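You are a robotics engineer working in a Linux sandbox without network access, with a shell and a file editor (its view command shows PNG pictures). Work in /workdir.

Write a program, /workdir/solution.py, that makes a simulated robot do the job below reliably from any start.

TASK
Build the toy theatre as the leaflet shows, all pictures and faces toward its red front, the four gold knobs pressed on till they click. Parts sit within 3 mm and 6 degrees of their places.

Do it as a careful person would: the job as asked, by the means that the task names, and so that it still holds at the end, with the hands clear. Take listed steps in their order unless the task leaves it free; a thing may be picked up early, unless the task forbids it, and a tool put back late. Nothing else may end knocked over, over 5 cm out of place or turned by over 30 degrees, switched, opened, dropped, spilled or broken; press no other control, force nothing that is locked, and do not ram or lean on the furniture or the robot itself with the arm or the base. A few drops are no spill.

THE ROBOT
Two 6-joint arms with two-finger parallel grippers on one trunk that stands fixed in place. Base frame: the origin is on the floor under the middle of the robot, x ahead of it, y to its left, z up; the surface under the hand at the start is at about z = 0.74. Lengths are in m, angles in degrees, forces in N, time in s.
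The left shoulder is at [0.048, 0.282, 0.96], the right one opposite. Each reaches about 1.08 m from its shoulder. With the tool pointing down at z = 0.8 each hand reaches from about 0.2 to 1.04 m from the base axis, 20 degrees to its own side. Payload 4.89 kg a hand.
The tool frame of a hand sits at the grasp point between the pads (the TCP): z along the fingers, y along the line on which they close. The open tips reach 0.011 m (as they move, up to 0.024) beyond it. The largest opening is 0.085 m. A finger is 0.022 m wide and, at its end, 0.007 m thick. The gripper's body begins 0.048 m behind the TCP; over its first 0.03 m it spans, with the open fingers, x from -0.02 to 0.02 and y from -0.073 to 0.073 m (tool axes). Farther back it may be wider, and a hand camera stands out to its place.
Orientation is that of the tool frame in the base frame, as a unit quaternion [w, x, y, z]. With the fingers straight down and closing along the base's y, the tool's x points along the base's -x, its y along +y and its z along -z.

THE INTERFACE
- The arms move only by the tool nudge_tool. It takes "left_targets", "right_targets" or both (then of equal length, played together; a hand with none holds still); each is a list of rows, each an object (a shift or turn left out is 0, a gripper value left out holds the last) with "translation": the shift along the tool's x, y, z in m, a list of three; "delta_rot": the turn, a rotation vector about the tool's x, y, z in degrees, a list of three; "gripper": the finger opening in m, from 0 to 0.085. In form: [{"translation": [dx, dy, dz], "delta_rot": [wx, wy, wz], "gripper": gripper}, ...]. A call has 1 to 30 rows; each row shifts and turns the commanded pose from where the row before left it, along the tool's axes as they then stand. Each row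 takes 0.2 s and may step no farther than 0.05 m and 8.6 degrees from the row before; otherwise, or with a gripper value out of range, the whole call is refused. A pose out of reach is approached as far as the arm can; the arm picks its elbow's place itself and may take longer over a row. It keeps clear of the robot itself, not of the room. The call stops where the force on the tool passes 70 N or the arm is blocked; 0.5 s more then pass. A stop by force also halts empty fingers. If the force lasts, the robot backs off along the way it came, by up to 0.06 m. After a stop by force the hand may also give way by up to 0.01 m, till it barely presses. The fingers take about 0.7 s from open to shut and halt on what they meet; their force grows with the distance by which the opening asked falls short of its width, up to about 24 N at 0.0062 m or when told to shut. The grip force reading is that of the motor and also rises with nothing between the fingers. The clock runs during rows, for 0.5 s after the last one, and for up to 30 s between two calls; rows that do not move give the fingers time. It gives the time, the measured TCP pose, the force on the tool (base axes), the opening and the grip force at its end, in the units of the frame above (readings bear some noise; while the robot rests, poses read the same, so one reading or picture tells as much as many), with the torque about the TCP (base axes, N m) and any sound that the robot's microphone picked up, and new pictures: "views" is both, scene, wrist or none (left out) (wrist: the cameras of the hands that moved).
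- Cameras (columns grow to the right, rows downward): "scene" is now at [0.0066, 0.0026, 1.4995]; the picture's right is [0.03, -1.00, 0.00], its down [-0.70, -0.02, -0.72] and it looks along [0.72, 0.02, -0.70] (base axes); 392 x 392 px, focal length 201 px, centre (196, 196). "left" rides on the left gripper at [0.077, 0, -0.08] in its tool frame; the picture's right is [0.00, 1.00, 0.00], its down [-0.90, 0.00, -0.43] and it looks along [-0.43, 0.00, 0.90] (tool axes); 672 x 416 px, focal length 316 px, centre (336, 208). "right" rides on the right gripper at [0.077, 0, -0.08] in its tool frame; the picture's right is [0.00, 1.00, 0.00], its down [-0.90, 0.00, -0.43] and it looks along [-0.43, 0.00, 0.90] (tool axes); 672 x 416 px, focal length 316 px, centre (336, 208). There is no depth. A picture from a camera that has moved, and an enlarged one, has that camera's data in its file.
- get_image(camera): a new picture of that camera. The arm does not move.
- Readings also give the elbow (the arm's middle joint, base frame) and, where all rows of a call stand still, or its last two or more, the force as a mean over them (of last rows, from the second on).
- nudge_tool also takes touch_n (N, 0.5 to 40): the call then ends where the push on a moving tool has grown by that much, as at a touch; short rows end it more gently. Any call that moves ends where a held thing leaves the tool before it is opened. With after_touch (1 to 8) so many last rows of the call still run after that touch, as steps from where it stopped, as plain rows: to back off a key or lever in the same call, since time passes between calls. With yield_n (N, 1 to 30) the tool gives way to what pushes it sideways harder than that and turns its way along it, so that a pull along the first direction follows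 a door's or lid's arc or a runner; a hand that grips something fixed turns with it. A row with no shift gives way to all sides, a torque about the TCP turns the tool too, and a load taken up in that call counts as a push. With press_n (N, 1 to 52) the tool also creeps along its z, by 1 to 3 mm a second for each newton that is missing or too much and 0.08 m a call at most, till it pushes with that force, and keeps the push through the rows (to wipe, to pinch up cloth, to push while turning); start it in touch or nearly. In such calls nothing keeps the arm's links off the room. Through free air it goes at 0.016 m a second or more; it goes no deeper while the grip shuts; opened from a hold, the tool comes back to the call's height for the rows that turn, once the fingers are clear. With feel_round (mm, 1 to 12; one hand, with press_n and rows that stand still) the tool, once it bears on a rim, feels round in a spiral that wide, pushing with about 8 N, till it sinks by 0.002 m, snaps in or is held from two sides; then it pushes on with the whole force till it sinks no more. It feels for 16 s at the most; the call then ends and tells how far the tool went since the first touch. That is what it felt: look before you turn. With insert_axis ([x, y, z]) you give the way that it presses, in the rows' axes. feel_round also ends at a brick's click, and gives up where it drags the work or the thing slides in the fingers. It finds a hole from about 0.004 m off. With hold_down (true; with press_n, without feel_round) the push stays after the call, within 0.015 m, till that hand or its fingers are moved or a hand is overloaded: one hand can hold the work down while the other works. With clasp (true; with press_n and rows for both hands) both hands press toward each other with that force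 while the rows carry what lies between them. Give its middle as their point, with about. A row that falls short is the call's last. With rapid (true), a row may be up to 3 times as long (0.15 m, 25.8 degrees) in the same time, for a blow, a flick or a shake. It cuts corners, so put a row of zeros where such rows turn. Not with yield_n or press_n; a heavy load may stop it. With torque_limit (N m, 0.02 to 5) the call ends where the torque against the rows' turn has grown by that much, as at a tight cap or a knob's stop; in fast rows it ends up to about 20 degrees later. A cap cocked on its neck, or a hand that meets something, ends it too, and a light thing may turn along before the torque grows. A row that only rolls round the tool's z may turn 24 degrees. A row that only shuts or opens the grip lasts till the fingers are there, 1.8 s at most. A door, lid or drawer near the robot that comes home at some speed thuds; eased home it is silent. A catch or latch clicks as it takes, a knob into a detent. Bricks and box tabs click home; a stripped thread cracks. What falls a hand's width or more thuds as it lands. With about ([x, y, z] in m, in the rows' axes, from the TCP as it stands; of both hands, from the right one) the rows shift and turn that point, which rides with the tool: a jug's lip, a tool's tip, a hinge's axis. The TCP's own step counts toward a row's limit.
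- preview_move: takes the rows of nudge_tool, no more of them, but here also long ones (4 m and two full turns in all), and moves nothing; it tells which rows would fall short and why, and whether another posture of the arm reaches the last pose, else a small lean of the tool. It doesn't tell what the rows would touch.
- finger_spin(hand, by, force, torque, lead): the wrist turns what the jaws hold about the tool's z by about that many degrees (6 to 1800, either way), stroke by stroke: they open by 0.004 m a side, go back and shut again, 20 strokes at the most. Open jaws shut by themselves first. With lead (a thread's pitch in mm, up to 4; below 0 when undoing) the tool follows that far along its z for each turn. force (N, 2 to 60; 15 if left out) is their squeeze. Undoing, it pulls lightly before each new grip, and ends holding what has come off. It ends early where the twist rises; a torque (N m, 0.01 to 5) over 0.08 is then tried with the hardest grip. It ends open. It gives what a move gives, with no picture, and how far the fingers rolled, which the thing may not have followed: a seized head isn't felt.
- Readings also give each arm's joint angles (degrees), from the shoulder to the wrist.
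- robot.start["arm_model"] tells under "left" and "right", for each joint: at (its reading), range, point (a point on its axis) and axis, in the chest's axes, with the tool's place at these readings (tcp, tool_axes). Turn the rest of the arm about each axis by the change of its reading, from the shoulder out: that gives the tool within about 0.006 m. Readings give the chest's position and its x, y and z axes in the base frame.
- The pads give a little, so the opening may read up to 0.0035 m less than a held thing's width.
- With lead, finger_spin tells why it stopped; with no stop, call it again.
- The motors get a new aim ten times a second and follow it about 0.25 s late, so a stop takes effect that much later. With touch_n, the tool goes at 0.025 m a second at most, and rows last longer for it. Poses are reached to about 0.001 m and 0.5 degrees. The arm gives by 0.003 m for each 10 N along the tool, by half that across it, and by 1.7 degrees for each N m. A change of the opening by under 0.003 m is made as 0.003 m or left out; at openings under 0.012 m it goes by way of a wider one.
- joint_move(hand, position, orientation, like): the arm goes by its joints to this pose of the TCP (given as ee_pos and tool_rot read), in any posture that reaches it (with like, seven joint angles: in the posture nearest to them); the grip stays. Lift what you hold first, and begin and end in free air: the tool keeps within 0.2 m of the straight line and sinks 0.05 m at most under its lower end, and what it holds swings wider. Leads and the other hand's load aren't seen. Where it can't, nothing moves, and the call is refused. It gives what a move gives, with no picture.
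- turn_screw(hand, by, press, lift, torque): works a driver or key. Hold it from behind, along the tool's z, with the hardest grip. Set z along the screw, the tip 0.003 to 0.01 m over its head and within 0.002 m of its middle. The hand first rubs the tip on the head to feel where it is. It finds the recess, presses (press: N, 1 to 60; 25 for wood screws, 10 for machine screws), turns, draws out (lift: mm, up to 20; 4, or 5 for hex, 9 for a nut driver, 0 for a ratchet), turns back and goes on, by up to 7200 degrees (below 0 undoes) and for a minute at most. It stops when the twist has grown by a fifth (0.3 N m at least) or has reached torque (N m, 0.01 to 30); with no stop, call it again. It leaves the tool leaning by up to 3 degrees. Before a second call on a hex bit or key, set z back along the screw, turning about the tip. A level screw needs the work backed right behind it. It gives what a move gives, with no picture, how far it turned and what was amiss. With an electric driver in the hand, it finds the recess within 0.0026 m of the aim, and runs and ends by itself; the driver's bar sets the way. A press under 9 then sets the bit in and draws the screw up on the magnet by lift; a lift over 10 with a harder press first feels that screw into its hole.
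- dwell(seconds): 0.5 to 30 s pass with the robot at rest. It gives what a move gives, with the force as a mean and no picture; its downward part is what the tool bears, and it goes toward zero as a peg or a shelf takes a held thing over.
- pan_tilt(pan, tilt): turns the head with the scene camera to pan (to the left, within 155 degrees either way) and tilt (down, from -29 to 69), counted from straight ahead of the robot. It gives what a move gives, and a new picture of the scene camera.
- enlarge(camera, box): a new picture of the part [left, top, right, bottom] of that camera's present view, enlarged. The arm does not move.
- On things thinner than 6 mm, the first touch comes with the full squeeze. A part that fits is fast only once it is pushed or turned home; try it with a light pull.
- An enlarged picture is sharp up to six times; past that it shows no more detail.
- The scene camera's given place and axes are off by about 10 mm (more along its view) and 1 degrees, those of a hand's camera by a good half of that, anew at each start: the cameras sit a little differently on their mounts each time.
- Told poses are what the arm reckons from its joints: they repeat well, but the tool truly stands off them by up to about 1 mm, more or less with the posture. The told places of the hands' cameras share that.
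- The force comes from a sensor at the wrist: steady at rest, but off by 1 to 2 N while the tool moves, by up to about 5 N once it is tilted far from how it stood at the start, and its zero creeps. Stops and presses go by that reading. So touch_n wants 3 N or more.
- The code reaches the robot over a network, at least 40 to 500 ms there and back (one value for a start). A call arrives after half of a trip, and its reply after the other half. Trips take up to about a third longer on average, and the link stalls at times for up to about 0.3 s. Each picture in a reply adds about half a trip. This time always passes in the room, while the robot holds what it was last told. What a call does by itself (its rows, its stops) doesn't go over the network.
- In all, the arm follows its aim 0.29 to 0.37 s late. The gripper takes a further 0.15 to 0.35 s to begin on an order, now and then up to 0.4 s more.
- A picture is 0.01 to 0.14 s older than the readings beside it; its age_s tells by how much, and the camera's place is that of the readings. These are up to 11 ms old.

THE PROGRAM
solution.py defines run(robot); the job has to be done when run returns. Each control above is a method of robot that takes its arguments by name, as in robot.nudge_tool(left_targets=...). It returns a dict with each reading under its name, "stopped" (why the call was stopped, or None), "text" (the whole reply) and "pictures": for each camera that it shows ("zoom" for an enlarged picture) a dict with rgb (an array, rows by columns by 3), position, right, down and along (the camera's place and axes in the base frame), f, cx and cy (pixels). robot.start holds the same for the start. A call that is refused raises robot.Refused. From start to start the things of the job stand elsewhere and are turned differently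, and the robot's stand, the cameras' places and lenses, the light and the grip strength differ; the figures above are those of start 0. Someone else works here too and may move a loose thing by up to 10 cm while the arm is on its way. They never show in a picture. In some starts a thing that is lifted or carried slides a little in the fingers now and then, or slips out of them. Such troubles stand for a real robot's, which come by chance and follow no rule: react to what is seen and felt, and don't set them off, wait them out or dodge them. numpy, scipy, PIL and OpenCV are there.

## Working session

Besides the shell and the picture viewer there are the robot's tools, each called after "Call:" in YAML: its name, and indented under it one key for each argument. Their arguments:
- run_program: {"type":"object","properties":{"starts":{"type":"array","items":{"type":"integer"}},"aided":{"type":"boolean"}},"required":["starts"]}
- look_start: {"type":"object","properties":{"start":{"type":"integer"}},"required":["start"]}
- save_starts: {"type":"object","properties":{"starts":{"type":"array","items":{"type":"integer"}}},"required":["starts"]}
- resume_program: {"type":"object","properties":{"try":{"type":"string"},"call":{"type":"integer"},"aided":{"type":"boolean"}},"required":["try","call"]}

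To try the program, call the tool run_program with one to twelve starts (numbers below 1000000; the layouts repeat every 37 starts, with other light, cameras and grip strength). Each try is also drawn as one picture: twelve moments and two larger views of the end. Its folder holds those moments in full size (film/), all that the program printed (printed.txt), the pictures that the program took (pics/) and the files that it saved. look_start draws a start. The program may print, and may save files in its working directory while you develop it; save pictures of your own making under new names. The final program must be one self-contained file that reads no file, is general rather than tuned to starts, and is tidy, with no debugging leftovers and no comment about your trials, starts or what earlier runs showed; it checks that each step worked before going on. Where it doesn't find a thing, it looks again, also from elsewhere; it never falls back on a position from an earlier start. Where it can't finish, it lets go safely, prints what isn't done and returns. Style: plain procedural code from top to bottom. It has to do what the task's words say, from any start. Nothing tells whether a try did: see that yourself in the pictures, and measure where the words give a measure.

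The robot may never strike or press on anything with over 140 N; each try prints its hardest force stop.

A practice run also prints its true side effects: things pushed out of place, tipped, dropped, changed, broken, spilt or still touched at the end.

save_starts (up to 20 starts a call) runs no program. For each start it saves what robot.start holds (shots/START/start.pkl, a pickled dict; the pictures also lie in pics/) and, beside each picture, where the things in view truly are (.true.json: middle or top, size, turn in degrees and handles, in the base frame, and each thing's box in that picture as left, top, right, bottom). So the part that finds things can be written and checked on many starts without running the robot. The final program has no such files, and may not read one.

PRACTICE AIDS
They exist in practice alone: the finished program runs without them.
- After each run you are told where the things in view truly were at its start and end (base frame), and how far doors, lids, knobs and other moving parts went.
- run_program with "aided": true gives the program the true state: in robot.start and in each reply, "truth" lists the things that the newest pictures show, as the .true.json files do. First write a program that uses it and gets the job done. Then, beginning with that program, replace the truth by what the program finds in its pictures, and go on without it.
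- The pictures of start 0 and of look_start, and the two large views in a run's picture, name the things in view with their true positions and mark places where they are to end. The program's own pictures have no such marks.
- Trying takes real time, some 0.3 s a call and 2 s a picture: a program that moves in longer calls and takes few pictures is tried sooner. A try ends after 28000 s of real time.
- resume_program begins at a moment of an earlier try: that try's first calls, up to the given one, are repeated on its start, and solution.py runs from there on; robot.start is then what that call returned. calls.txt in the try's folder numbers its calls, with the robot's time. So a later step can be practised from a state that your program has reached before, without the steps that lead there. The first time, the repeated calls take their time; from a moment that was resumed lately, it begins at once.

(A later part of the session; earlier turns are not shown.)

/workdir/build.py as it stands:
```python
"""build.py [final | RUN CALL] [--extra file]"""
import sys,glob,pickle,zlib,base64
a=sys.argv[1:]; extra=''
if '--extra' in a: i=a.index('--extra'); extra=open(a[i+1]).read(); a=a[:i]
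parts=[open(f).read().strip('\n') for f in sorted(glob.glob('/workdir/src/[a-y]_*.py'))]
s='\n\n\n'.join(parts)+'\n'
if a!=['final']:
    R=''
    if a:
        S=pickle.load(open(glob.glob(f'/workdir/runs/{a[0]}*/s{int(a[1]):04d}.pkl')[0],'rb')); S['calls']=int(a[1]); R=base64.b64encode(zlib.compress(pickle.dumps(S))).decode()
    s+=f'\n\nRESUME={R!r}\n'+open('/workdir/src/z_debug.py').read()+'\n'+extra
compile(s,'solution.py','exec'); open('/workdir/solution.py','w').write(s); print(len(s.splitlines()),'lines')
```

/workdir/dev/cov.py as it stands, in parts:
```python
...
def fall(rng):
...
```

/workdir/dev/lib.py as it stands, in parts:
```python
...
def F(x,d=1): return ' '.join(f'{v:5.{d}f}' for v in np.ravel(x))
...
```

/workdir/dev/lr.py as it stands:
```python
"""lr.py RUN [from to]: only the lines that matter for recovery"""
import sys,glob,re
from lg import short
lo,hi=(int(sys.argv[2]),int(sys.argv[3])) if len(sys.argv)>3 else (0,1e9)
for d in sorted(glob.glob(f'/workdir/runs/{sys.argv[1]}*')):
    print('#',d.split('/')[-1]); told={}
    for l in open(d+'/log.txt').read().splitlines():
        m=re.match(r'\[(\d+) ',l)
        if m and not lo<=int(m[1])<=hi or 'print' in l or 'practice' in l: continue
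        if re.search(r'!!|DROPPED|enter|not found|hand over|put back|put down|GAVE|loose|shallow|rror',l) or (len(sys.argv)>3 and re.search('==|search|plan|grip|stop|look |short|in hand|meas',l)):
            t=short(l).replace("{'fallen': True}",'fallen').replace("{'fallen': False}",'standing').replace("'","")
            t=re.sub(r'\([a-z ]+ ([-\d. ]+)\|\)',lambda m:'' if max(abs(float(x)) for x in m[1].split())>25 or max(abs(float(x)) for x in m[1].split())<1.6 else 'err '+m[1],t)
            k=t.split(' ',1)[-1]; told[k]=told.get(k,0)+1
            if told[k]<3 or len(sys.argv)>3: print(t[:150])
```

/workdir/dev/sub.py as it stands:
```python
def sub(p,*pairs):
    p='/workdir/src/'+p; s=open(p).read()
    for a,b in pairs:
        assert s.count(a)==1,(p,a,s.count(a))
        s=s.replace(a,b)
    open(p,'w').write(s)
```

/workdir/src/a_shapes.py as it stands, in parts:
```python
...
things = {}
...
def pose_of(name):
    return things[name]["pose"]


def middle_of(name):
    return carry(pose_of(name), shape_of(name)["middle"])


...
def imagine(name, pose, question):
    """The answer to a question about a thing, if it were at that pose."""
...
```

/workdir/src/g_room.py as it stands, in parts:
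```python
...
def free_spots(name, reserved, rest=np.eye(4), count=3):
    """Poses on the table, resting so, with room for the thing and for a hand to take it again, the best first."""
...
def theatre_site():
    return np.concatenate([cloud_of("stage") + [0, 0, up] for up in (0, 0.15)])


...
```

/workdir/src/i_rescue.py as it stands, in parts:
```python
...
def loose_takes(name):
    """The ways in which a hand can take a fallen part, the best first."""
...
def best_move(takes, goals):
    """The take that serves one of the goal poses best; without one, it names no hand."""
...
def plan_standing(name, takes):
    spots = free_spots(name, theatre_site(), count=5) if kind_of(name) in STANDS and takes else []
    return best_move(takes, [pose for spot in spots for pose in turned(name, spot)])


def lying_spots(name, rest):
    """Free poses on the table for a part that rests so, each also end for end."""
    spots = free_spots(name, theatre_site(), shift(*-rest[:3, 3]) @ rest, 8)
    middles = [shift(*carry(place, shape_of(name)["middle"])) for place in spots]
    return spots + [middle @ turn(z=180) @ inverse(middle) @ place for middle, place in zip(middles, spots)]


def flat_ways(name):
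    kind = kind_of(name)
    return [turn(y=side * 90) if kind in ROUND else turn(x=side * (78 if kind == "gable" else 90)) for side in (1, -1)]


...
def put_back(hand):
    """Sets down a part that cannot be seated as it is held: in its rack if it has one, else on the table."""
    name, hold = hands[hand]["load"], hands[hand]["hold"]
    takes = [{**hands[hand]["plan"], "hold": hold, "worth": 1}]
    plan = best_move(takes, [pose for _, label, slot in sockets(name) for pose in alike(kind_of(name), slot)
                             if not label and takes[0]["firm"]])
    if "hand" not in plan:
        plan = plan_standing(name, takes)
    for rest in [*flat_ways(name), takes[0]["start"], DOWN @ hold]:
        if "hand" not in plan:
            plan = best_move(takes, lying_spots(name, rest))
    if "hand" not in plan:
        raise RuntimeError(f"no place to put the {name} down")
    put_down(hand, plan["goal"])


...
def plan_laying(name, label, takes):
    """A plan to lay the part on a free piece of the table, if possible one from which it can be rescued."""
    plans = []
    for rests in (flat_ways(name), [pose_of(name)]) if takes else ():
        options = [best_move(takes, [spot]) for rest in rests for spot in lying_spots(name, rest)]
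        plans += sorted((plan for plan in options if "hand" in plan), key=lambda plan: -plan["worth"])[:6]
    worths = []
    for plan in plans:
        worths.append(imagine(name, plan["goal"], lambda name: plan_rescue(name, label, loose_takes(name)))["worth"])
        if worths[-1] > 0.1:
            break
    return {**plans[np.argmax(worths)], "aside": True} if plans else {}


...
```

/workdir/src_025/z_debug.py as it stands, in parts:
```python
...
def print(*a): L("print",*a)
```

```bash
cd /workdir; cat > /tmp/c12.py <<'E'
exec(open('/workdir/dev/cov.py').read().split("if __name__")[0])
f,name,label,level=fall(np.random.default_rng(int(sys.argv[1])))
print({n:F(middle_of(n)[:2],2) for n in things if not things[n].get('on')})
takes=loose_takes(name)
for rest in flat_ways(name):
  for spot in lying_spots(name,rest):
    p=best_move(takes,[spot])
    def q(name):
        T=loose_takes(name); s=plan_standing(name,T)
        return [(t['hand'],round(t['worth'],2),round(t['reach'][2,2],2)) for t in T if t['reach'][2,2]<-.65],s['worth'],[F(x[:2,3],2) for x in free_spots(name,theatre_site(),count=5)][:2]
    print(F(spot[:2,3],2),'top',F(spot[:2,2],2),round(p['worth'],2),imagine(name,spot,q))
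  break
E
python3 /tmp/c12.py 12
```

```text
{'stage': ' 0.77 -0.03', 'other work': ' 0.81  0.73', 'leaflet': ' 1.04 -0.02', 'left rack': ' 0.75  0.28', 'right rack': ' 0.83 -0.35', 'knob 3': ' 0.56  0.36', 'knob 4': ' 0.51  0.23', 'knob 1': ' 0.58  0.10'}
 0.59  0.11 top -1.00  0.00 0.96 ([('left', np.float64(0.64), np.float64(-0.71)), ('left', np.float64(0.64), np.float64(-0.71)), ('right', np.float64(0.64), np.float64(-0.71)), ('right', np.float64(0.64), np.float64(-0.71)), ('left', np.float64(0.61), np.float64(-0.71)), ('left', np.float64(0.61), np.float64(-0.71)), ('right', np.float64(0.61), np.float64(-0.71)), ('right', np.float64(0.61), np.float64(-0.71)), ('right', np.float64(0.49), np.float64(-0.82)), ('right', np.float64(0.49), np.float64(-0.82)), ('left', np.float64(0.4), np.float64(-0.82)), ('left', np.float64(0.39), np.float64(-0.82))], np.float64(0.3517337388140645), [' 0.59  0.11', ' 0.55  0.08'])
 0.62  0.07 top -1.00  0.00 0.96 ([('left', np.float64(0.64), np.float64(-0.71)), ('left', np.float64(0.64), np.float64(-0.71)), ('right', np.float64(0.64), np.float64(-0.71)), ('right', np.float64(0.64), np.float64(-0.71)), ('left', np.float64(0.61), np.float64(-0.71)), ('left', np.float64(0.61), np.float64(-0.71)), ('right', np.float64(0.61), np.float64(-0.71)), ('right', np.float64(0.61), np.float64(-0.71)), ('right', np.float64(0.49), np.float64(-0.82)), ('right', np.float64(0.49), np.float64(-0.82)), ('left', np.float64(0.47), np.float64(-0.82)), ('left', np.float64(0.46), np.float64(-0.82))], np.float64(0.3425128789798423), [' 0.62  0.07', ' 0.58  0.04'])
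 0.56  0.07 top -1.00  0.00 0.96 ([('left', np.float64(0.64), np.float64(-0.71)), ('left', np.float64(0.64), np.float64(-0.71)), ('right', np.float64(0.64), np.float64(-0.71)), ('right', np.float64(0.64), np.float64(-0.71)), ('left', np.float64(0.61), np.float64(-0.71)), ('left', np.float64(0.61), np.float64(-0.71)), ('right', np.float64(0.61), np.float64(-0.71)), ('right', np.float64(0.61), np.float64(-0.71)), ('left', np.float64(0.49), np.float64(-0.82)), ('left', np.float64(0.49), np.float64(-0.82)), ('right', np.float64(0.49), np.float64(-0.82)), ('right', np.float64(0.49), np.float64(-0.82))], np.float64(0.3514223563735657), [' 0.56  0.07', ' 0.52  0.04'])
 0.63  0.14 top -1.00  0.00 0.96 ([('left', np.float64(0.64), np.float64(-0.71)), ('left', np.float64(0.64), np.float64(-0.71)), ('right', np.float64(0.64), np.float64(-0.71)), ('right', np.float64(0.64), np.float64(-0.71)), ('left', np.float64(0.61), np.float64(-0.71)), ('left', np.float64(0.61), np.float64(-0.71)), ('right', np.float64(0.61), np.float64(-0.71)), ('right', np.float64(0.61), np.float64(-0.71)), ('right', np.float64(0.49), np.float64(-0.82)), ('right', np.float64(0.49), np.float64(-0.82)), ('left', np.float64(0.29), np.float64(-0.82)), ('left', np.float64(0.29), np.float64(-0.82))], np.float64(0.3387427726671747), [' 0.64  0.14', ' 0.59  0.11'])
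 0.59  0.02 top -1.00  0.00 0.96 ([('left', np.float64(0.64), np.float64(-0.71)), ('left', np.float64(0.64), np.float64(-0.71)), ('right', np.float64(0.64), np.float64(-0.71)), ('right', np.float64(0.64), np.float64(-0.71)), ('left', np.float64(0.61), np.float64(-0.71)), ('left', np.float64(0.61), np.float64(-0.71)), ('right', np.float64(0.61), np.float64(-0.71)), ('right', np.float64(0.61), np.float64(-0.71)), ('left', np.float64(0.49), np.float64(-0.82)), ('left', np.float64(0.49), np.float64(-0.82)), ('right', np.float64(0.49), np.float64(-0.82)), ('right', np.float64(0.49), np.float64(-0.82))], np.float64(0.3473931212219603), [' 0.59  0.02', ' 0.55 -0.01'])
 0.53  0.02 top -1.00  0.00 0.96 ([('left', np.float64(0.64), np.float64(-0.71)), ('left', np.float64(0.64), np.float64(-0.71)), ('right', np.float64(0.64), np.float64(-0.71)), ('right', np.float64(0.64), np.float64(-0.71)), ('left', np.float64(0.61), np.float64(-0.71)), ('left', np.float64(0.61), np.float64(-0.71)), ('right', np.float64(0.61), np.float64(-0.71)), ('right', np.float64(0.61), np.float64(-0.71)), ('left', np.float64(0.49), np.float64(-0.82)), ('left', np.float64(0.49), np.float64(-0.82)), ('right', np.float64(0.49), np.float64(-0.82)), ('right', np.float64(0.49), np.float64(-0.82))], np.float64(0.3472876966870464), [' 0.53  0.02', ' 0.56 -0.02'])
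 0.62 -0.02 top -1.00  0.00 0.96 ([('right', np.float64(0.64), np.float64(-0.71)), ('right', np.float64(0.64), np.float64(-0.71)), ('left', np.float64(0.64), np.float64(-0.71)), ('left', np.float64(0.64), np.float64(-0.71)), ('right', np.float64(0.61), np.float64(-0.71)), ('right', np.float64(0.61), np.float64(-0.71)), ('left', np.float64(0.61), np.float64(-0.71)), ('left', np.float64(0.61), np.float64(-0.71)), ('right', np.float64(0.49), np.float64(-0.82)), ('right', np.float64(0.49), np.float64(-0.82)), ('left', np.float64(0.49), np.float64(-0.82)), ('left', np.float64(0.49), np.float64(-0.82))], np.float64(0.3421310417575063), [' 0.61 -0.02', ' 0.58 -0.07'])
 0.56 -0.02 top -1.00  0.00 0.96 ([('right', np.float64(0.64), np.float64(-0.71)), ('right', np.float64(0.64), np.float64(-0.71)), ('left', np.float64(0.64), np.float64(-0.71)), ('left', np.float64(0.64), np.float64(-0.71)), ('right', np.float64(0.61), np.float64(-0.71)), ('right', np.float64(0.61), np.float64(-0.71)), ('left', np.float64(0.61), np.float64(-0.71)), ('left', np.float64(0.61), np.float64(-0.71)), ('right', np.float64(0.49), np.float64(-0.82)), ('right', np.float64(0.49), np.float64(-0.82)), ('left', np.float64(0.49), np.float64(-0.82)), ('left', np.float64(0.49), np.float64(-0.82))], np.float64(0.34719883467342494), [' 0.56 -0.02', ' 0.52 -0.05'])
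 0.57  0.11 top  1.00 -0.00 0.98 ([], -1.5, [' 0.56  0.11', ' 0.61  0.08'])
 0.60  0.07 top  1.00 -0.00 0.98 ([], -1.5, [' 0.59  0.07', ' 0.62  0.11'])
 0.54  0.07 top  1.00 -0.00 0.98 ([], -1.5, [' 0.53  0.07', ' 0.58  0.04'])
 0.61  0.14 top  1.00 -0.00 0.98 ([], -1.5, [' 0.61  0.14', ' 0.58  0.10'])
 0.57  0.02 top  1.00 -0.00 0.98 ([], -1.5, [' 0.56  0.02', ' 0.61 -0.01'])
 0.51  0.02 top  1.00 -0.00 0.98 ([], -1.5, [' 0.52  0.02', ' 0.55 -0.02'])
 0.60 -0.02 top  1.00 -0.00 0.98 ([], -1.5, [' 0.59 -0.02', ' 0.56 -0.07'])
 0.54 -0.02 top  1.00 -0.00 0.98 ([], -1.5, [' 0.53 -0.02', ' 0.58 -0.05'])
```

```bash
cd /workdir; cat > /tmp/ed.py <<'E'
exec(open('/workdir/dev/sub.py').read())
sub('i_rescue.py',
('''    """Free poses on the table for a part that rests so, each also end for end."""''','''    """Free poses on the table for a part that rests so, and the same ones end for end."""'''),
('''    return spots + [middle @''','''    return spots, [middle @'''),
('''best_move(takes, lying_spots(name, rest))''','''best_move(takes, sum(lying_spots(name, rest), []))'''),
('''    for rests in (flat_ways(name), [pose_of(name)]) if takes else ():
        options = [best_move(takes, [spot]) for rest in rests for spot in lying_spots(name, rest)]
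        plans += sorted((plan for plan in options if "hand" in plan), key=lambda plan: -plan["worth"])[:6]
''','''    for rest in [*flat_ways(name), pose_of(name)] if takes else ():
        for spots in lying_spots(name, rest):
            options = [best_move(takes, [spot]) for spot in spots]
            plans += sorted((plan for plan in options if "hand" in plan), key=lambda plan: -plan["worth"])[:3]
'''))
E
python3 /tmp/ed.py; (python3 dev/cov.py 0 50 > /tmp/c1.txt 2>&1 &); (python3 dev/cov.py 50 100 > /tmp/c2.txt 2>&1 &); sleep 570; wc -l /tmp/c?.txt
```

```text
  46 /tmp/c1.txt
  42 /tmp/c2.txt
  88 total
```

```bash
sleep 420; cat /tmp/c1.txt /tmp/c2.txt | grep -E "lay|rake|NONE|LOOP| -[01]\.[0-9] |rror"; wc -l /tmp/c?.txt
```

```text
4 knob 2 on stage  0.77  0.12 rake10 rake10 stand -0.8 25s
8 knob 1 on stage  0.78  0.13 rake10 lay stand 0.4 34s
12 knob 1 on table  0.58  0.10 lay direct 0.2 15s
13 wizard on stage  0.80 -0.02 lay stand 0.4 60s
21 backdrop on rack  0.85  0.26 rake10 pass -1.1 20s
23 apple tree on stage  0.80  0.07 rake10 pass 0.8 shallow 11s
27 green doll on table  0.81 -0.16 rake10 pass 1.0 14s
29 curtain 1 on rack  0.95 -0.24 rake10 pass 0.8 6s
30 knob 2 on table  0.67  0.21 lay direct 0.2 9s
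34 backdrop on rack  0.92  0.28 rake3 rake3 rake3 rake3 LOOP 102s
35 knob 1 on table  0.66  0.31 rake10 stand -0.5 13s
37 toadstool on table  0.77  0.15 lay pass 0.8 shallow 7s
38 green doll on table  0.67 -0.28 rake10 pass 1.0 16s
39 knob 1 on stage  0.71  0.09 rake10 lay direct 0.2 22s
46 green doll on table  0.58 -0.14 stand -0.2 146s
50 curtain 1 on stage  0.70 -0.07 pass -0.0 shallow 3s
59 curtain 1 on stage  0.74 -0.08 rake10 pass 0.8 shallow 10s
66 backdrop on rack  0.95  0.32 rake10 rake6 rake3 rake3 LOOP 81s
75 fir on rack  0.80  0.40 lay pass 0.8 shallow 8s
77 backdrop on rack  0.87  0.30 rake3 rake3 rake3 rake3 LOOP 149s
78 knob 3 on table  0.68  0.11 rake10 stand 0.3 21s
81 curtain 2 on rack  0.85 -0.33 rake10 rake6 pass 0.5 shallow 10s
82 knob 1 on stage  0.81  0.14 rake10 lay stand 0.4 34s
91 knob 4 on table  0.65 -0.06 lay stand 0.4 26s
93 post 2 on stage  0.75  0.02 rake3 rake6 direct 0.1 225s
  50 /tmp/c1.txt
  50 /tmp/c2.txt
 100 total
```

```bash
cd /workdir; ls runs | grep -E "^02[0-4]" | tr '\n' ' '; python3 build.py
```

```text
020_start0 020_start1 020_start12 020_start13 020_start14 020_start16 020_start18 020_start3 020_start6 020_start7 020_start9 021_start16 021_start18 021_start3 021_start6 021_start7 021_start9 022_start10 022_start11 022_start15 022_start17 022_start19 022_start4 022_start5 022_start8 023_start37 023_start38 023_start39 023_start40 023_start43 023_start44 024_start41 024_start42 024_start45 024_start46 024_start47 024_start48 024_start49 024_start50 2771 lines
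```

Call:
run_program:
  starts: [51,53,55,56,74,75,76,77]

```text
start 51: the program ran to its end; ended at 2333 s after 1140 calls; force stops 0; side effects: none; picture: runs/026_start51/film.png
truly, at the start (base frame, m): theatre stage middle [0.778, -0.087, 0.758], turned -92.0 degrees; toadstool flat middle [0.696, 0.191, 0.774], turned -83.0 degrees; hill flat middle [0.761, 0.199, 0.773], turned -83.0 degrees; fir tree flat middle [0.822, 0.257, 0.801], turned -83.0 degrees; apple tree flat middle [0.834, 0.157, 0.8], turned -83.0 degrees; castle backdrop middle [0.902, 0.216, 0.808], turned -83.0 degrees; curtain flat middle [0.839, -0.351, 0.812], turned -64.0 degrees; curtain flat middle [0.883, -0.441, 0.812], turned -64.0 degrees; peg doll middle [0.96, -0.089, 0.767], turned 55.0 degrees; peg doll middle [0.682, -0.304, 0.772], turned -166.0 degrees; peg doll middle [0.656, -0.092, 0.766], turned 119.0 degrees; theatre post middle [0.753, -0.366, 0.827], turned -64.0 degrees; theatre post middle [0.775, -0.411, 0.827], turned -64.0 degrees; theatre post middle [0.797, -0.455, 0.827], turned -64.0 degrees; theatre post middle [0.819, -0.5, 0.827], turned -64.0 degrees; star gable middle [0.605, -0.038, 0.766], turned -93.0 degrees
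truly, at the end (base frame, m): theatre stage middle [0.778, -0.087, 0.758], turned -92.0 degrees; toadstool flat middle [0.752, -0.143, 0.78], turned -92.0 degrees; hill flat middle [0.812, -0.088, 0.779], turned -92.0 degrees; fir tree flat middle [0.787, -0.021, 0.807], turned -91.0 degrees; apple tree flat middle [0.784, -0.152, 0.806], turned -92.0 degrees; castle backdrop middle [0.844, -0.088, 0.814], turned -92.0 degrees; curtain flat middle [0.716, -0.002, 0.818], turned -92.0 degrees; curtain flat middle [0.713, -0.167, 0.818], turned -92.0 degrees; peg doll middle [0.744, -0.046, 0.793], turned -92.0 degrees; peg doll middle [0.776, -0.082, 0.798], turned -92.0 degrees; peg doll middle [0.725, -0.103, 0.792], turned -90.0 degrees; theatre post middle [0.84, -0.204, 0.827], turned 28.0 degrees; theatre post middle [0.847, 0.026, 0.827], turned -102.0 degrees; theatre post middle [0.717, 0.03, 0.827], turned 118.0 degrees; theatre post middle [0.709, -0.2, 0.827], turned 28.0 degrees; star gable middle [0.713, -0.084, 0.917], turned -92.0 degrees

start 53: the program ran to its end; ended at 2662 s after 1273 calls; force stops 0; side effects: none; picture: runs/026_start53/film.png
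truly, at the start (base frame, m): theatre stage middle [0.884, -0.049, 0.758], turned -4.0 degrees; toadstool flat middle [0.784, 0.291, 0.774], turned -103.0 degrees; hill flat middle [0.847, 0.276, 0.773], turned -103.0 degrees; fir tree flat middle [0.924, 0.309, 0.801], turned -103.0 degrees; apple tree flat middle [0.901, 0.212, 0.8], turned -103.0 degrees; castle backdrop middle [0.985, 0.243, 0.808], turned -103.0 degrees; curtain flat middle [0.989, -0.217, 0.812], turned -78.0 degrees; curtain flat middle [1.01, -0.315, 0.812], turned -78.0 degrees; peg doll middle [0.897, 0.071, 0.767], turned 95.0 degrees; peg doll middle [1.029, -0.444, 0.772], turned 109.0 degrees; peg doll middle [0.778, -0.18, 0.766], turned -40.0 degrees; theatre post middle [0.902, -0.211, 0.827], turned -78.0 degrees; theatre post middle [0.913, -0.26, 0.827], turned -78.0 degrees; theatre post middle [0.923, -0.308, 0.827], turned -78.0 degrees; theatre post middle [0.934, -0.357, 0.827], turned -78.0 degrees; star gable middle [0.689, -0.21, 0.766], turned 90.0 degrees
truly, at the end (base frame, m): theatre stage middle [0.779, -0.089, 0.758], turned -3.0 degrees; toadstool flat middle [0.835, -0.116, 0.78], turned -3.0 degrees; hill flat middle [0.78, -0.054, 0.779], turned -3.0 degrees; fir tree flat middle [0.713, -0.078, 0.807], turned -3.0 degrees; apple tree flat middle [0.844, -0.086, 0.806], turned -3.0 degrees; castle backdrop middle [0.781, -0.025, 0.814], turned -3.0 degrees; curtain flat middle [0.693, -0.143, 0.818], turned -3.0 degrees; curtain flat middle [0.858, -0.158, 0.818], turned -3.0 degrees; peg doll middle [0.737, -0.121, 0.793], turned -4.0 degrees; peg doll middle [0.774, -0.09, 0.798], turned -3.0 degrees; peg doll middle [0.794, -0.141, 0.792], turned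 -2.0 degrees; theatre post middle [0.89, -0.159, 0.827], turned -78.0 degrees; theatre post middle [0.66, -0.147, 0.827], turned 7.0 degrees; theatre post middle [0.667, -0.018, 0.827], turned -33.0 degrees; star gable middle [0.776, -0.154, 0.917], turned -3.0 degrees; back bar middle [0.782, -0.024, 0.896], turned -3.0 degrees

start 55: the program ran to its end; ended at 1319 s after 864 calls; force stops 1, the hardest at 74 N; side effects: none; picture: runs/026_start55/film.png
truly, at the start (base frame, m): theatre stage middle [0.887, 0.024, 0.758], turned -180.0 degrees; toadstool flat middle [0.775, 0.326, 0.774], turned -87.0 degrees; hill flat middle [0.84, 0.329, 0.773], turned -87.0 degrees; fir tree flat middle [0.906, 0.382, 0.801], turned -87.0 degrees; apple tree flat middle [0.91, 0.282, 0.8], turned -87.0 degrees; castle backdrop middle [0.982, 0.335, 0.808], turned -87.0 degrees; curtain flat middle [0.954, -0.241, 0.812], turned -99.0 degrees; curtain flat middle [0.939, -0.34, 0.812], turned -99.0 degrees; peg doll middle [0.876, -0.43, 0.767], turned -88.0 degrees; peg doll middle [0.74, -0.156, 0.772], turned -85.0 degrees; peg doll middle [0.672, -0.157, 0.766], turned -24.0 degrees; theatre post middle [0.875, -0.204, 0.827], turned -99.0 degrees; theatre post middle [0.867, -0.253, 0.827], turned -99.0 degrees; theatre post middle [0.86, -0.303, 0.827], turned -99.0 degrees; theatre post middle [0.853, -0.352, 0.827], turned -99.0 degrees; star gable middle [0.72, 0.02, 0.766], turned -92.0 degrees
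truly, at the end (base frame, m): theatre stage middle [0.782, -0.058, 0.758], turned -180.0 degrees; toadstool flat middle [0.724, -0.034, 0.78], turned -180.0 degrees; hill flat middle [0.783, -0.092, 0.779], turned -180.0 degrees; fir tree flat middle [0.848, -0.067, 0.807], turned -180.0 degrees; apple tree flat middle [0.716, -0.068, 0.806], turned -180.0 degrees; castle backdrop middle [0.783, -0.125, 0.814], turned -180.0 degrees; curtain flat middle [0.698, 0.007, 0.818], turned -180.0 degrees; curtain flat middle [0.864, 0.001, 0.818], turned -180.0 degrees; peg doll middle [0.822, -0.023, 0.793], turned -180.0 degrees; peg doll middle [0.786, -0.056, 0.798], turned -179.0 degrees; peg doll middle [0.764, -0.006, 0.792], turned -179.0 degrees; theatre post middle [0.984, -0.218, 0.765], turned 96.0 degrees; theatre post middle [0.667, -0.123, 0.827], turned -149.0 degrees; theatre post middle [0.86, -0.302, 0.827], turned -99.0 degrees; theatre post middle [0.897, -0.122, 0.827], turned -135.0 degrees; star gable middle [0.769, -0.399, 0.766], turned -90.0 degrees

start 56: the program ran to its end; ended at 1234 s after 769 calls; force stops 0; side effects: none; picture: runs/026_start56/film.png
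truly, at the start (base frame, m): theatre stage middle [0.775, -0.029, 0.758], turned -101.0 degrees; toadstool flat middle [0.651, 0.291, 0.774], turned -93.0 degrees; hill flat middle [0.716, 0.287, 0.773], turned -93.0 degrees; fir tree flat middle [0.787, 0.334, 0.801], turned -93.0 degrees; apple tree flat middle [0.781, 0.234, 0.8], turned -93.0 degrees; castle backdrop middle [0.858, 0.28, 0.808], turned -93.0 degrees; curtain flat middle [0.869, -0.304, 0.812], turned -92.0 degrees; curtain flat middle [0.865, -0.404, 0.812], turned -92.0 degrees; peg doll middle [0.728, -0.434, 0.767], turned -10.0 degrees; peg doll middle [0.69, -0.28, 0.772], turned 83.0 degrees; peg doll middle [0.588, -0.166, 0.766], turned 148.0 degrees; theatre post middle [0.786, -0.276, 0.827], turned -92.0 degrees; theatre post middle [0.784, -0.325, 0.827], turned -92.0 degrees; theatre post middle [0.782, -0.375, 0.827], turned -92.0 degrees; theatre post middle [0.78, -0.425, 0.827], turned -92.0 degrees; star gable middle [0.578, 0.004, 0.766], turned -118.0 degrees
truly, at the end (base frame, m): theatre stage middle [0.776, -0.028, 0.758], turned -101.0 degrees; toadstool flat middle [0.741, -0.08, 0.78], turned -101.0 degrees; hill flat middle [0.809, -0.035, 0.779], turned -101.0 degrees; fir tree flat middle [0.795, 0.035, 0.807], turned -101.0 degrees; apple tree flat middle [0.77, -0.094, 0.806], turned -101.0 degrees; castle backdrop middle [0.839, -0.041, 0.814], turned -101.0 degrees; curtain flat middle [0.699, -0.098, 0.818], turned -101.0 degrees; curtain flat middle [0.731, 0.065, 0.818], turned -101.0 degrees; peg doll middle [0.749, 0.018, 0.793], turned -101.0 degrees; peg doll middle [0.775, -0.024, 0.798], turned -102.0 degrees; peg doll middle [0.721, -0.035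, 0.792], turned -102.0 degrees; theatre post middle [0.862, 0.072, 0.827], turned 34.0 degrees; theatre post middle [0.734, 0.097, 0.827], turned -68.0 degrees; theatre post middle [0.69, -0.129, 0.827], turned -11.0 degrees; theatre post middle [0.817, -0.154, 0.827], turned 124.0 degrees; star gable middle [0.712, -0.015, 0.917], turned -101.0 degrees

start 74: the program ran to its end; ended at 1312 s after 784 calls; force stops 0; side effects: none; picture: runs/026_start74/film.png
truly, at the start (base frame, m): theatre stage middle [0.707, 0.018, 0.758], turned -96.0 degrees; toadstool flat middle [0.638, 0.339, 0.774], turned -96.0 degrees; hill flat middle [0.702, 0.332, 0.773], turned -96.0 degrees; fir tree flat middle [0.775, 0.375, 0.801], turned -96.0 degrees; apple tree flat middle [0.764, 0.275, 0.8], turned -96.0 degrees; castle backdrop middle [0.844, 0.317, 0.808], turned -96.0 degrees; curtain flat middle [0.786, -0.221, 0.812], turned -81.0 degrees; curtain flat middle [0.801, -0.32, 0.812], turned -81.0 degrees; peg doll middle [0.628, -0.38, 0.767], turned -161.0 degrees; peg doll middle [0.634, -0.206, 0.772], turned -160.0 degrees; peg doll middle [0.87, -0.342, 0.766], turned -72.0 degrees; theatre post middle [0.7, -0.209, 0.827], turned -81.0 degrees; theatre post middle [0.707, -0.258, 0.827], turned -81.0 degrees; theatre post middle [0.715, -0.308, 0.827], turned -81.0 degrees; theatre post middle [0.723, -0.357, 0.827], turned -81.0 degrees; star gable middle [0.562, 0.0, 0.766], turned -79.0 degrees
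truly, at the end (base frame, m): theatre stage middle [0.708, 0.018, 0.758], turned -96.0 degrees; toadstool flat middle [0.678, -0.037, 0.78], turned -96.0 degrees; hill flat middle [0.742, 0.014, 0.779], turned -96.0 degrees; fir tree flat middle [0.72, 0.084, 0.807], turned -96.0 degrees; apple tree flat middle [0.708, -0.048, 0.806], turned -96.0 degrees; castle backdrop middle [0.773, 0.011, 0.814], turned -96.0 degrees; curtain flat middle [0.652, 0.107, 0.818], turned -96.0 degrees; curtain flat middle [0.637, -0.057, 0.818], turned -97.0 degrees; peg doll middle [0.678, 0.061, 0.793], turned -95.0 degrees; peg doll middle [0.707, 0.022, 0.798], turned -97.0 degrees; peg doll middle [0.655, 0.006, 0.792], turned -96.0 degrees; theatre post middle [0.785, 0.125, 0.827], turned 39.0 degrees; theatre post middle [0.656, 0.14, 0.827], turned 39.0 degrees; theatre post middle [0.631, -0.089, 0.827], turned 8.0 degrees; theatre post middle [0.76, -0.103, 0.827], turned 52.0 degrees; star gable middle [0.644, 0.025, 0.917], turned -96.0 degrees

start 75: the program ran to its end; ended at 2625 s after 1347 calls; force stops 0; side effects: th knob1 on the floor; picture: runs/026_start75/film.png
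truly, at the start (base frame, m): theatre stage middle [0.799, 0.01, 0.758], turned 0.0 degrees; toadstool flat middle [0.7, 0.307, 0.774], turned -96.0 degrees; hill flat middle [0.765, 0.3, 0.773], turned -96.0 degrees; fir tree flat middle [0.837, 0.342, 0.801], turned -96.0 degrees; apple tree flat middle [0.826, 0.243, 0.8], turned -96.0 degrees; castle backdrop middle [0.906, 0.284, 0.808], turned -96.0 degrees; curtain flat middle [0.845, -0.276, 0.812], turned -94.0 degrees; curtain flat middle [0.837, -0.375, 0.812], turned -94.0 degrees; peg doll middle [0.827, -0.15, 0.767], turned -96.0 degrees; peg doll middle [0.679, -0.246, 0.772], turned -67.0 degrees; peg doll middle [0.728, -0.107, 0.766], turned 38.0 degrees; theatre post middle [0.763, -0.245, 0.827], turned -94.0 degrees; theatre post middle [0.76, -0.295, 0.827], turned -94.0 degrees; theatre post middle [0.756, -0.344, 0.827], turned -94.0 degrees; theatre post middle [0.752, -0.394, 0.827], turned -94.0 degrees; star gable middle [0.585, -0.017, 0.766], turned -94.0 degrees
truly, at the end (base frame, m): theatre stage middle [0.799, 0.009, 0.758], turned 0.0 degrees; toadstool flat middle [0.857, -0.015, 0.78], turned 0.0 degrees; hill flat middle [0.8, 0.043, 0.779], turned 0.0 degrees; fir tree flat middle [0.734, 0.015, 0.807], turned 0.0 degrees; apple tree flat middle [0.865, 0.016, 0.806], turned 0.0 degrees; castle backdrop middle [0.799, 0.073, 0.814], turned 0.0 degrees; curtain flat middle [0.717, -0.053, 0.818], turned 1.0 degrees; curtain flat middle [0.883, -0.053, 0.818], turned 0.0 degrees; peg doll middle [0.759, -0.026, 0.793], turned 0.0 degrees; peg doll middle [0.795, 0.007, 0.798], turned 1.0 degrees; peg doll middle [0.818, -0.043, 0.792], turned 0.0 degrees; theatre post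 middle [0.915, 0.074, 0.828], turned -30.0 degrees; theatre post middle [0.915, -0.055, 0.827], turned -90.0 degrees; theatre post middle [0.685, -0.057, 0.827], turned -150.0 degrees; theatre post middle [0.684, 0.073, 0.827], turned -165.0 degrees; star gable middle [0.8, -0.056, 0.917], turned 0.0 degrees

start 76: the program ran to its end; ended at 1737 s after 970 calls; force stops 0; side effects: none; picture: runs/026_start76/film.png
truly, at the start (base frame, m): theatre stage middle [0.893, 0.047, 0.758], turned 94.0 degrees; toadstool flat middle [0.768, 0.33, 0.774], turned -97.0 degrees; hill flat middle [0.833, 0.322, 0.773], turned -97.0 degrees; fir tree flat middle [0.906, 0.364, 0.801], turned -97.0 degrees; apple tree flat middle [0.893, 0.264, 0.8], turned -97.0 degrees; castle backdrop middle [0.974, 0.305, 0.808], turned -97.0 degrees; curtain flat middle [1.001, -0.232, 0.812], turned -95.0 degrees; curtain flat middle [0.993, -0.332, 0.812], turned -95.0 degrees; peg doll middle [0.763, -0.276, 0.767], turned -8.0 degrees; peg doll middle [0.829, -0.33, 0.772], turned 101.0 degrees; peg doll middle [0.906, -0.136, 0.766], turned -29.0 degrees; theatre post middle [0.92, -0.2, 0.827], turned -95.0 degrees; theatre post middle [0.916, -0.25, 0.827], turned -95.0 degrees; theatre post middle [0.912, -0.3, 0.827], turned -95.0 degrees; theatre post middle [0.907, -0.35, 0.827], turned -95.0 degrees; star gable middle [0.718, -0.017, 0.766], turned 65.0 degrees
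truly, at the end (base frame, m): theatre stage middle [0.743, -0.074, 0.758], turned 93.0 degrees; hill flat middle [0.709, -0.076, 0.779], turned 93.0 degrees; fir tree flat middle [0.738, -0.141, 0.807], turned 93.0 degrees; apple tree flat middle [0.732, -0.009, 0.806], turned 93.0 degrees; castle backdrop middle [0.679, -0.077, 0.814], turned 93.0 degrees; curtain flat middle [0.806, -0.154, 0.818], turned 93.0 degrees; curtain flat middle [0.801, 0.012, 0.818], turned 92.0 degrees; peg doll middle [0.744, -0.079, 0.798], turned 92.0 degrees; peg doll middle [0.794, -0.055, 0.792], turned 92.0 degrees; theatre post middle [0.803, 0.043, 0.827], turned -12.0 degrees; theatre post middle [0.673, 0.038, 0.827], turned 139.0 degrees; theatre post middle [0.813, -0.186, 0.827], turned -168.0 degrees; theatre post middle [0.683, -0.192, 0.827], turned -73.0 degrees; star gable middle [0.807, -0.072, 0.917], turned 92.0 degrees; back bar middle [0.678, -0.077, 0.896], turned -88.0 degrees; post knob middle [0.803, 0.043, 0.911], turned 67.0 degrees

start 77: the program ran to its end; ended at 4064 s after 1913 calls; force stops 0; side effects: th gable on the floor; picture: runs/026_start77/film.png
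truly, at the start (base frame, m): theatre stage middle [0.835, -0.005, 0.758], turned 177.0 degrees; hill flat middle [0.808, 0.336, 0.773], turned -87.0 degrees; fir tree flat middle [0.873, 0.389, 0.801], turned -87.0 degrees; apple tree flat middle [0.878, 0.289, 0.8], turned -87.0 degrees; castle backdrop middle [0.95, 0.343, 0.808], turned -87.0 degrees; curtain flat middle [0.92, -0.207, 0.812], turned -85.0 degrees; curtain flat middle [0.929, -0.306, 0.812], turned -85.0 degrees; peg doll middle [0.722, -0.454, 0.767], turned -111.0 degrees; peg doll middle [0.788, -0.414, 0.772], turned 52.0 degrees; peg doll middle [0.884, -0.427, 0.766], turned 63.0 degrees; theatre post middle [0.835, -0.189, 0.827], turned -85.0 degrees; theatre post middle [0.839, -0.239, 0.827], turned -85.0 degrees; theatre post middle [0.844, -0.289, 0.827], turned -85.0 degrees; theatre post middle [0.848, -0.339, 0.827], turned -85.0 degrees; star gable middle [0.653, 0.019, 0.766], turned -99.0 degrees; back bar middle [0.671, -0.272, 0.745], turned -109.0 degrees
truly, at the end (base frame, m): theatre stage middle [0.765, -0.026, 0.758], turned 177.0 degrees; toadstool flat middle [0.708, 0.001, 0.78], turned 177.0 degrees; hill flat middle [0.763, -0.06, 0.779], turned 177.0 degrees; fir tree flat middle [0.831, -0.036, 0.807], turned 177.0 degrees; apple tree flat middle [0.698, -0.031, 0.806], turned 177.0 degrees; castle backdrop middle [0.762, -0.093, 0.814], turned 177.0 degrees; curtain flat middle [0.85, 0.032, 0.818], turned 177.0 degrees; curtain flat middle [0.685, 0.043, 0.818], turned 177.0 degrees; peg doll middle [0.807, 0.007, 0.793], turned 177.0 degrees; peg doll middle [0.768, -0.024, 0.798], turned 177.0 degrees; peg doll middle [0.75, 0.027, 0.792], turned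 179.0 degrees; theatre post middle [0.883, 0.033, 0.827], turned -81.0 degrees; theatre post middle [0.653, 0.044, 0.827], turned -77.0 degrees; theatre post middle [0.647, -0.085, 0.827], turned -62.0 degrees; theatre post middle [0.877, -0.096, 0.827], turned -153.0 degrees; star gable middle [0.603, 0.165, 0.026], turned -122.0 degrees
```

```bash
cd /workdir; python3 dev/lg.py 026; for d in runs/026*; do tail -2 $d/log.txt | head -1 | cut -c1-150; done
```

```text
# 026_start51 [1140 2332 303] end
  220 hill: 0 meas, 1 stops !!234 the right hand lost what it held
  287 hill: 4 meas, 1 stops
  339 toadstool: 4 meas, 1 stops
  374 apple tree: 7 meas, 0 stops
  634 front left post: 0 meas, 1 stops THUD !!647 the right hand lost what it held
  719 front left post: 0 meas, 2 stops !!757 the right hand met something on its way down
# 026_start53 [1273 2661 355] end
  57 room: 0 meas, 6 stops drag relay
  197 wizard: 0 meas, 1 stops !!206 the right hand lost what it held
  280 wizard: 4 meas, 4 stops
  521 toadstool: 0 meas, 1 stops !!534 the left hand lost what it held
  609 toadstool: 4 meas, 1 stops
  694 fir: 0 meas, 0 stops !!698 the fir is not where it was
# 026_start55 [864 1319 117] end
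  56 room: 0 meas, 6 stops drag relay
  294 hill: 4 meas, 1 stops
  430 left curtain: 1 meas, 0 stops !!449 the right hand does not get to its place
  479 left curtain: 6 meas, 2 stops
  545 backdrop: 4 meas, 1 stops
  637 front left post: 0 meas, 0 stops !!654 the post 1 slipped out
  685 front left post: 0 meas, 0 stops !!690 the post 1 slipped out
  720 front left post: 0 meas, 0 stops relay !!723 the right hand fell short
  753 front left post: 0 meas, 0 stops relay !!756 the right hand fell short
  786 front left post: 0 meas, 0 stops relay !!789 the right hand fell short
  819 front left post: 0 meas, 0 stops relay !!822 the right hand fell short
  852 front left post: 0 meas, 2 stops relay !!855 the right hand fell short !!858 stopped in row 2 (right hand): the force on the to !!864 the right hand lost what it held
# 026_start56 [769 1234 137] end
  336 left curtain: 4 meas, 1 stops
# 026_start74 [784 1312 143] end
  401 backdrop: 4 meas, 1 stops
# 026_start75 [1347 2625 403] end
  287 apple tree: 0 meas, 1 stops !!299 the left hand lost what it held
  490 backdrop: 4 meas, 1 stops
  550 back right post: 7 meas, 0 stops !!592 the post 1 does not sit right
  757 gable: 0 meas, 1 stops !!772 the right hand lost what it held
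  901 back right knob: 0 meas, 1 stops THUD !!915 the left hand lost what it held
  1068 front right knob: 0 meas, 0 stops !!1074 the knob 3 is not where it was
  1217 front right knob: 0 meas, 0 stops !!1217 no hand can get at the knob 3 where it lies
  1243 front right knob: 0 meas, 0 stops !!1243 no hand can get at the knob 3 where it lies
  1269 front right knob: 0 meas, 0 stops !!1269 no hand can get at the knob 3 where it lies
  1295 front right knob: 0 meas, 0 stops !!1295 no hand can get at the knob 3 where it lies
  1321 front right knob: 0 meas, 0 stops !!1321 no hand can get at the knob 3 where it lies
  1347 front right knob: 0 meas, 0 stops !!1347 no hand can get at the knob 3 where it lies
# 026_start76 [970 1737 158] end
  57 room: 0 meas, 10 stops drag relay
  568 backdrop: 7 meas, 0 stops
# 026_start77 [1913 4064 1270] end
  56 room: 0 meas, 2 stops drag relay
  276 toadstool: 4 meas, 1 stops
  389 right curtain: 0 meas, 1 stops THUD !!400 the right hand lost what it held
  626 front left post: 0 meas, 1 stops THUD !!640 the right hand lost what it held
  797 gable: 0 meas, 1 stops THUD !!816 the left hand lost what it held
  1002 gable: 0 meas, 0 stops !!1002 the part for the gable was not found
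  1183 gable: 0 meas, 0 stops !!1183 the part for the gable was not found
  1364 gable: 0 meas, 0 stops !!1364 the part for the gable was not found
  1548 gable: 0 meas, 0 stops !!1548 the part for the gable was not found
  1729 gable: 0 meas, 0 stops !!1729 the part for the gable was not found
  1913 gable: 0 meas, 0 stops !!1913 the part for the gable was not found
[1140 2332 303] print The theatre is built.
[1273 2661 355] print The theatre is built.
[864 1319 117] print Not done: front left post, front right post, back bar, gable, back left knob, back right knob, front left knob, front right knob
[769 1234 137] print The theatre is built.
[784 1312 143] print The theatre is built.
[1347 2625 403] print Not done: front right knob
[970 1737 158] print The theatre is built.
[1913 4064 1270] print Not done: gable, back left knob, back right knob, front left knob, front right knob
```

```bash
cd /workdir/dev; python3 lr.py 026
```

```text
# 026_start51
234 !! send the right hand lost what it held
287 enter hill fallen 0.794 0.208 0.76| up 0 -1.0 0.02| low 17.0 None
287 plan hill left lean 1 worth 0.16 w 53.5 loose shallow
299 hand over from left
647 !! send the right hand lost what it held
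719 enter post 3 fallen 0.652 -0.339 0.747| up 1.0 0 0| low 0.1 None
750 enter post 3 fallen 0.659 -0.36 0.747| up 1.0 0 0| low 0 None
750 plan post 3 right lean 0 worth 0.28 w 14 loose
757 !! take_hold the right hand met something on its way down
834 enter post 3 fallen 0.706 -0.39 0.747| up 1.0 0 0| low 0 None
834 plan post 3 right lean 0 worth 0.89 w 14 loose
844 hand over from right
# 026_start53
66 put down 0.695 -0.325| 110 tilt 0 lean 0
85 put down 0.725 0.08| 0 tilt 0 lean 0
106 put down 0.725 0.14| -45.0 tilt 0 lean 0
206 !! send the right hand lost what it held
280 enter wizard fallen 1.0 -0.409 0.752| up 1.0 0 -0.01| low 0 None
314 enter wizard fallen 1.001 -0.409 0.752| up 1.0 0 0| low -0.1 None
334 enter wizard fallen 1.007 -0.412 0.752| up 1.0 0 -0.02| low 0 None
364 enter wizard fallen 1.028 -0.417 0.752| up 1.0 0 -0.02| low 0 None
364 plan wizard right lean 18 worth 0.12 w 24 loose
375 hand over from right
534 !! send the left hand lost what it held
609 enter toadstool fallen 0.786 0.234 0.761| up -0.01 -1.0 0| low 18.9 None
609 plan toadstool left lean 0 worth 0.86 w 18 loose shallow
620 hand over from left
698 !! look_at the fir is not where it was
798 enter fir {on: left rack seat: None done: True} 0.88 0.318 0.802| up 0 0.1 0.99| low 7.1 None
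# 026_start55
65 put down 0.77 -0.4| 90 tilt 0 lean 0
83 put down 0.68 0.11| 0 tilt 0 lean 0
104 put down 0.71 0.155| 30 tilt 0 lean 0
449 !! insert the right hand does not get to its place
654 !! insert the post 1 slipped out
690 !! insert the post 1 slipped out
720 put back right
720 put down 0.875 -0.204| -98.4 tilt 0 lean 18.0
723 !! go the right hand fell short
753 put back right
753 put down 0.875 -0.204| -98.3 tilt 0 lean 18.0
756 !! go the right hand fell short
786 put down 0.875 -0.204| -98.3 tilt 0 lean 18.0
819 put down 0.876 -0.204| -98.3 tilt 0 lean 18.0
852 put down 0.876 -0.204| -98.5 tilt 0 lean 18.0
855 put down 0.876 -0.204| -98.5 tilt 0 lean 18.0
858 !! go stopped in row 2 (right hand)F passed its limit at 74 N (the readings are from after the stop); the commanded pose is now the measured one
864 !! send the right hand lost what it held
# 026_start56
# 026_start74
# 026_start75
299 !! send the left hand lost what it held
354 enter apple tree fallen 0.822 0.176 0.77| up -0.99 -0.09 -0.1| low 0 None
354 plan apple tree left lean 24 worth 0.85 w 4 loose
362 hand over from left
592 !! check_seated the post 1 does not sit right
668 enter post 1 {on: stage seat: back right post done: True} 0.915 0.075 0.828| up 0 0 1.0| low 6.4 None
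772 !! send the right hand lost what it held
827 enter gable standing 0.589 -0.017 0.766| up 0 0 1.0| low 0 None
915 !! send the left hand lost what it held
989 enter knob 1 standing 0.586 0.253 0.75| up 0 0 1.0| low 0 None
1074 !! look_at the knob 3 is not where it was
1217 enter knob 3 fallen 0.884 0.06 0.766| up 0.96 0 -0.28| low 16.8 None
1217 !! plan_raking no hand can get at the knob 3 where it lies
1243 !! plan_raking no hand can get at the knob 3 where it lies
# 026_start76
68 put down 0.83 -0.445| -60 tilt 0 lean 12.0
90 put down 0.71 -0.37| 110 tilt 0 lean 0
108 put down 0.92 -0.445| 180 tilt 0 lean 12.0
128 put down 0.68 0.2| 90 tilt 0 lean 12.0
149 put down 0.665 0.41| -60 tilt 0 lean 0
# 026_start77
66 put down 0.62 0.215| 90 tilt 0 lean 0
400 !! send the right hand lost what it held
474 enter curtain 2 fallen 0.837 -0.246 0.825| up 0 0.13 0.99| low 19.0 None
474 plan curtain 2 right lean 55 worth -0.30 w 40 loose
485 hand over from right
640 !! send the right hand lost what it held
712 enter post 1 fallen 0.839 -0.181 0.839| up 0 0 1.0| low 17.0 None
816 !! send the left hand lost what it held
1002 not found gable
1002 !! fetch the part for the gable was not found
1183 not found gable
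1183 !! fetch the part for the gable was not found
```

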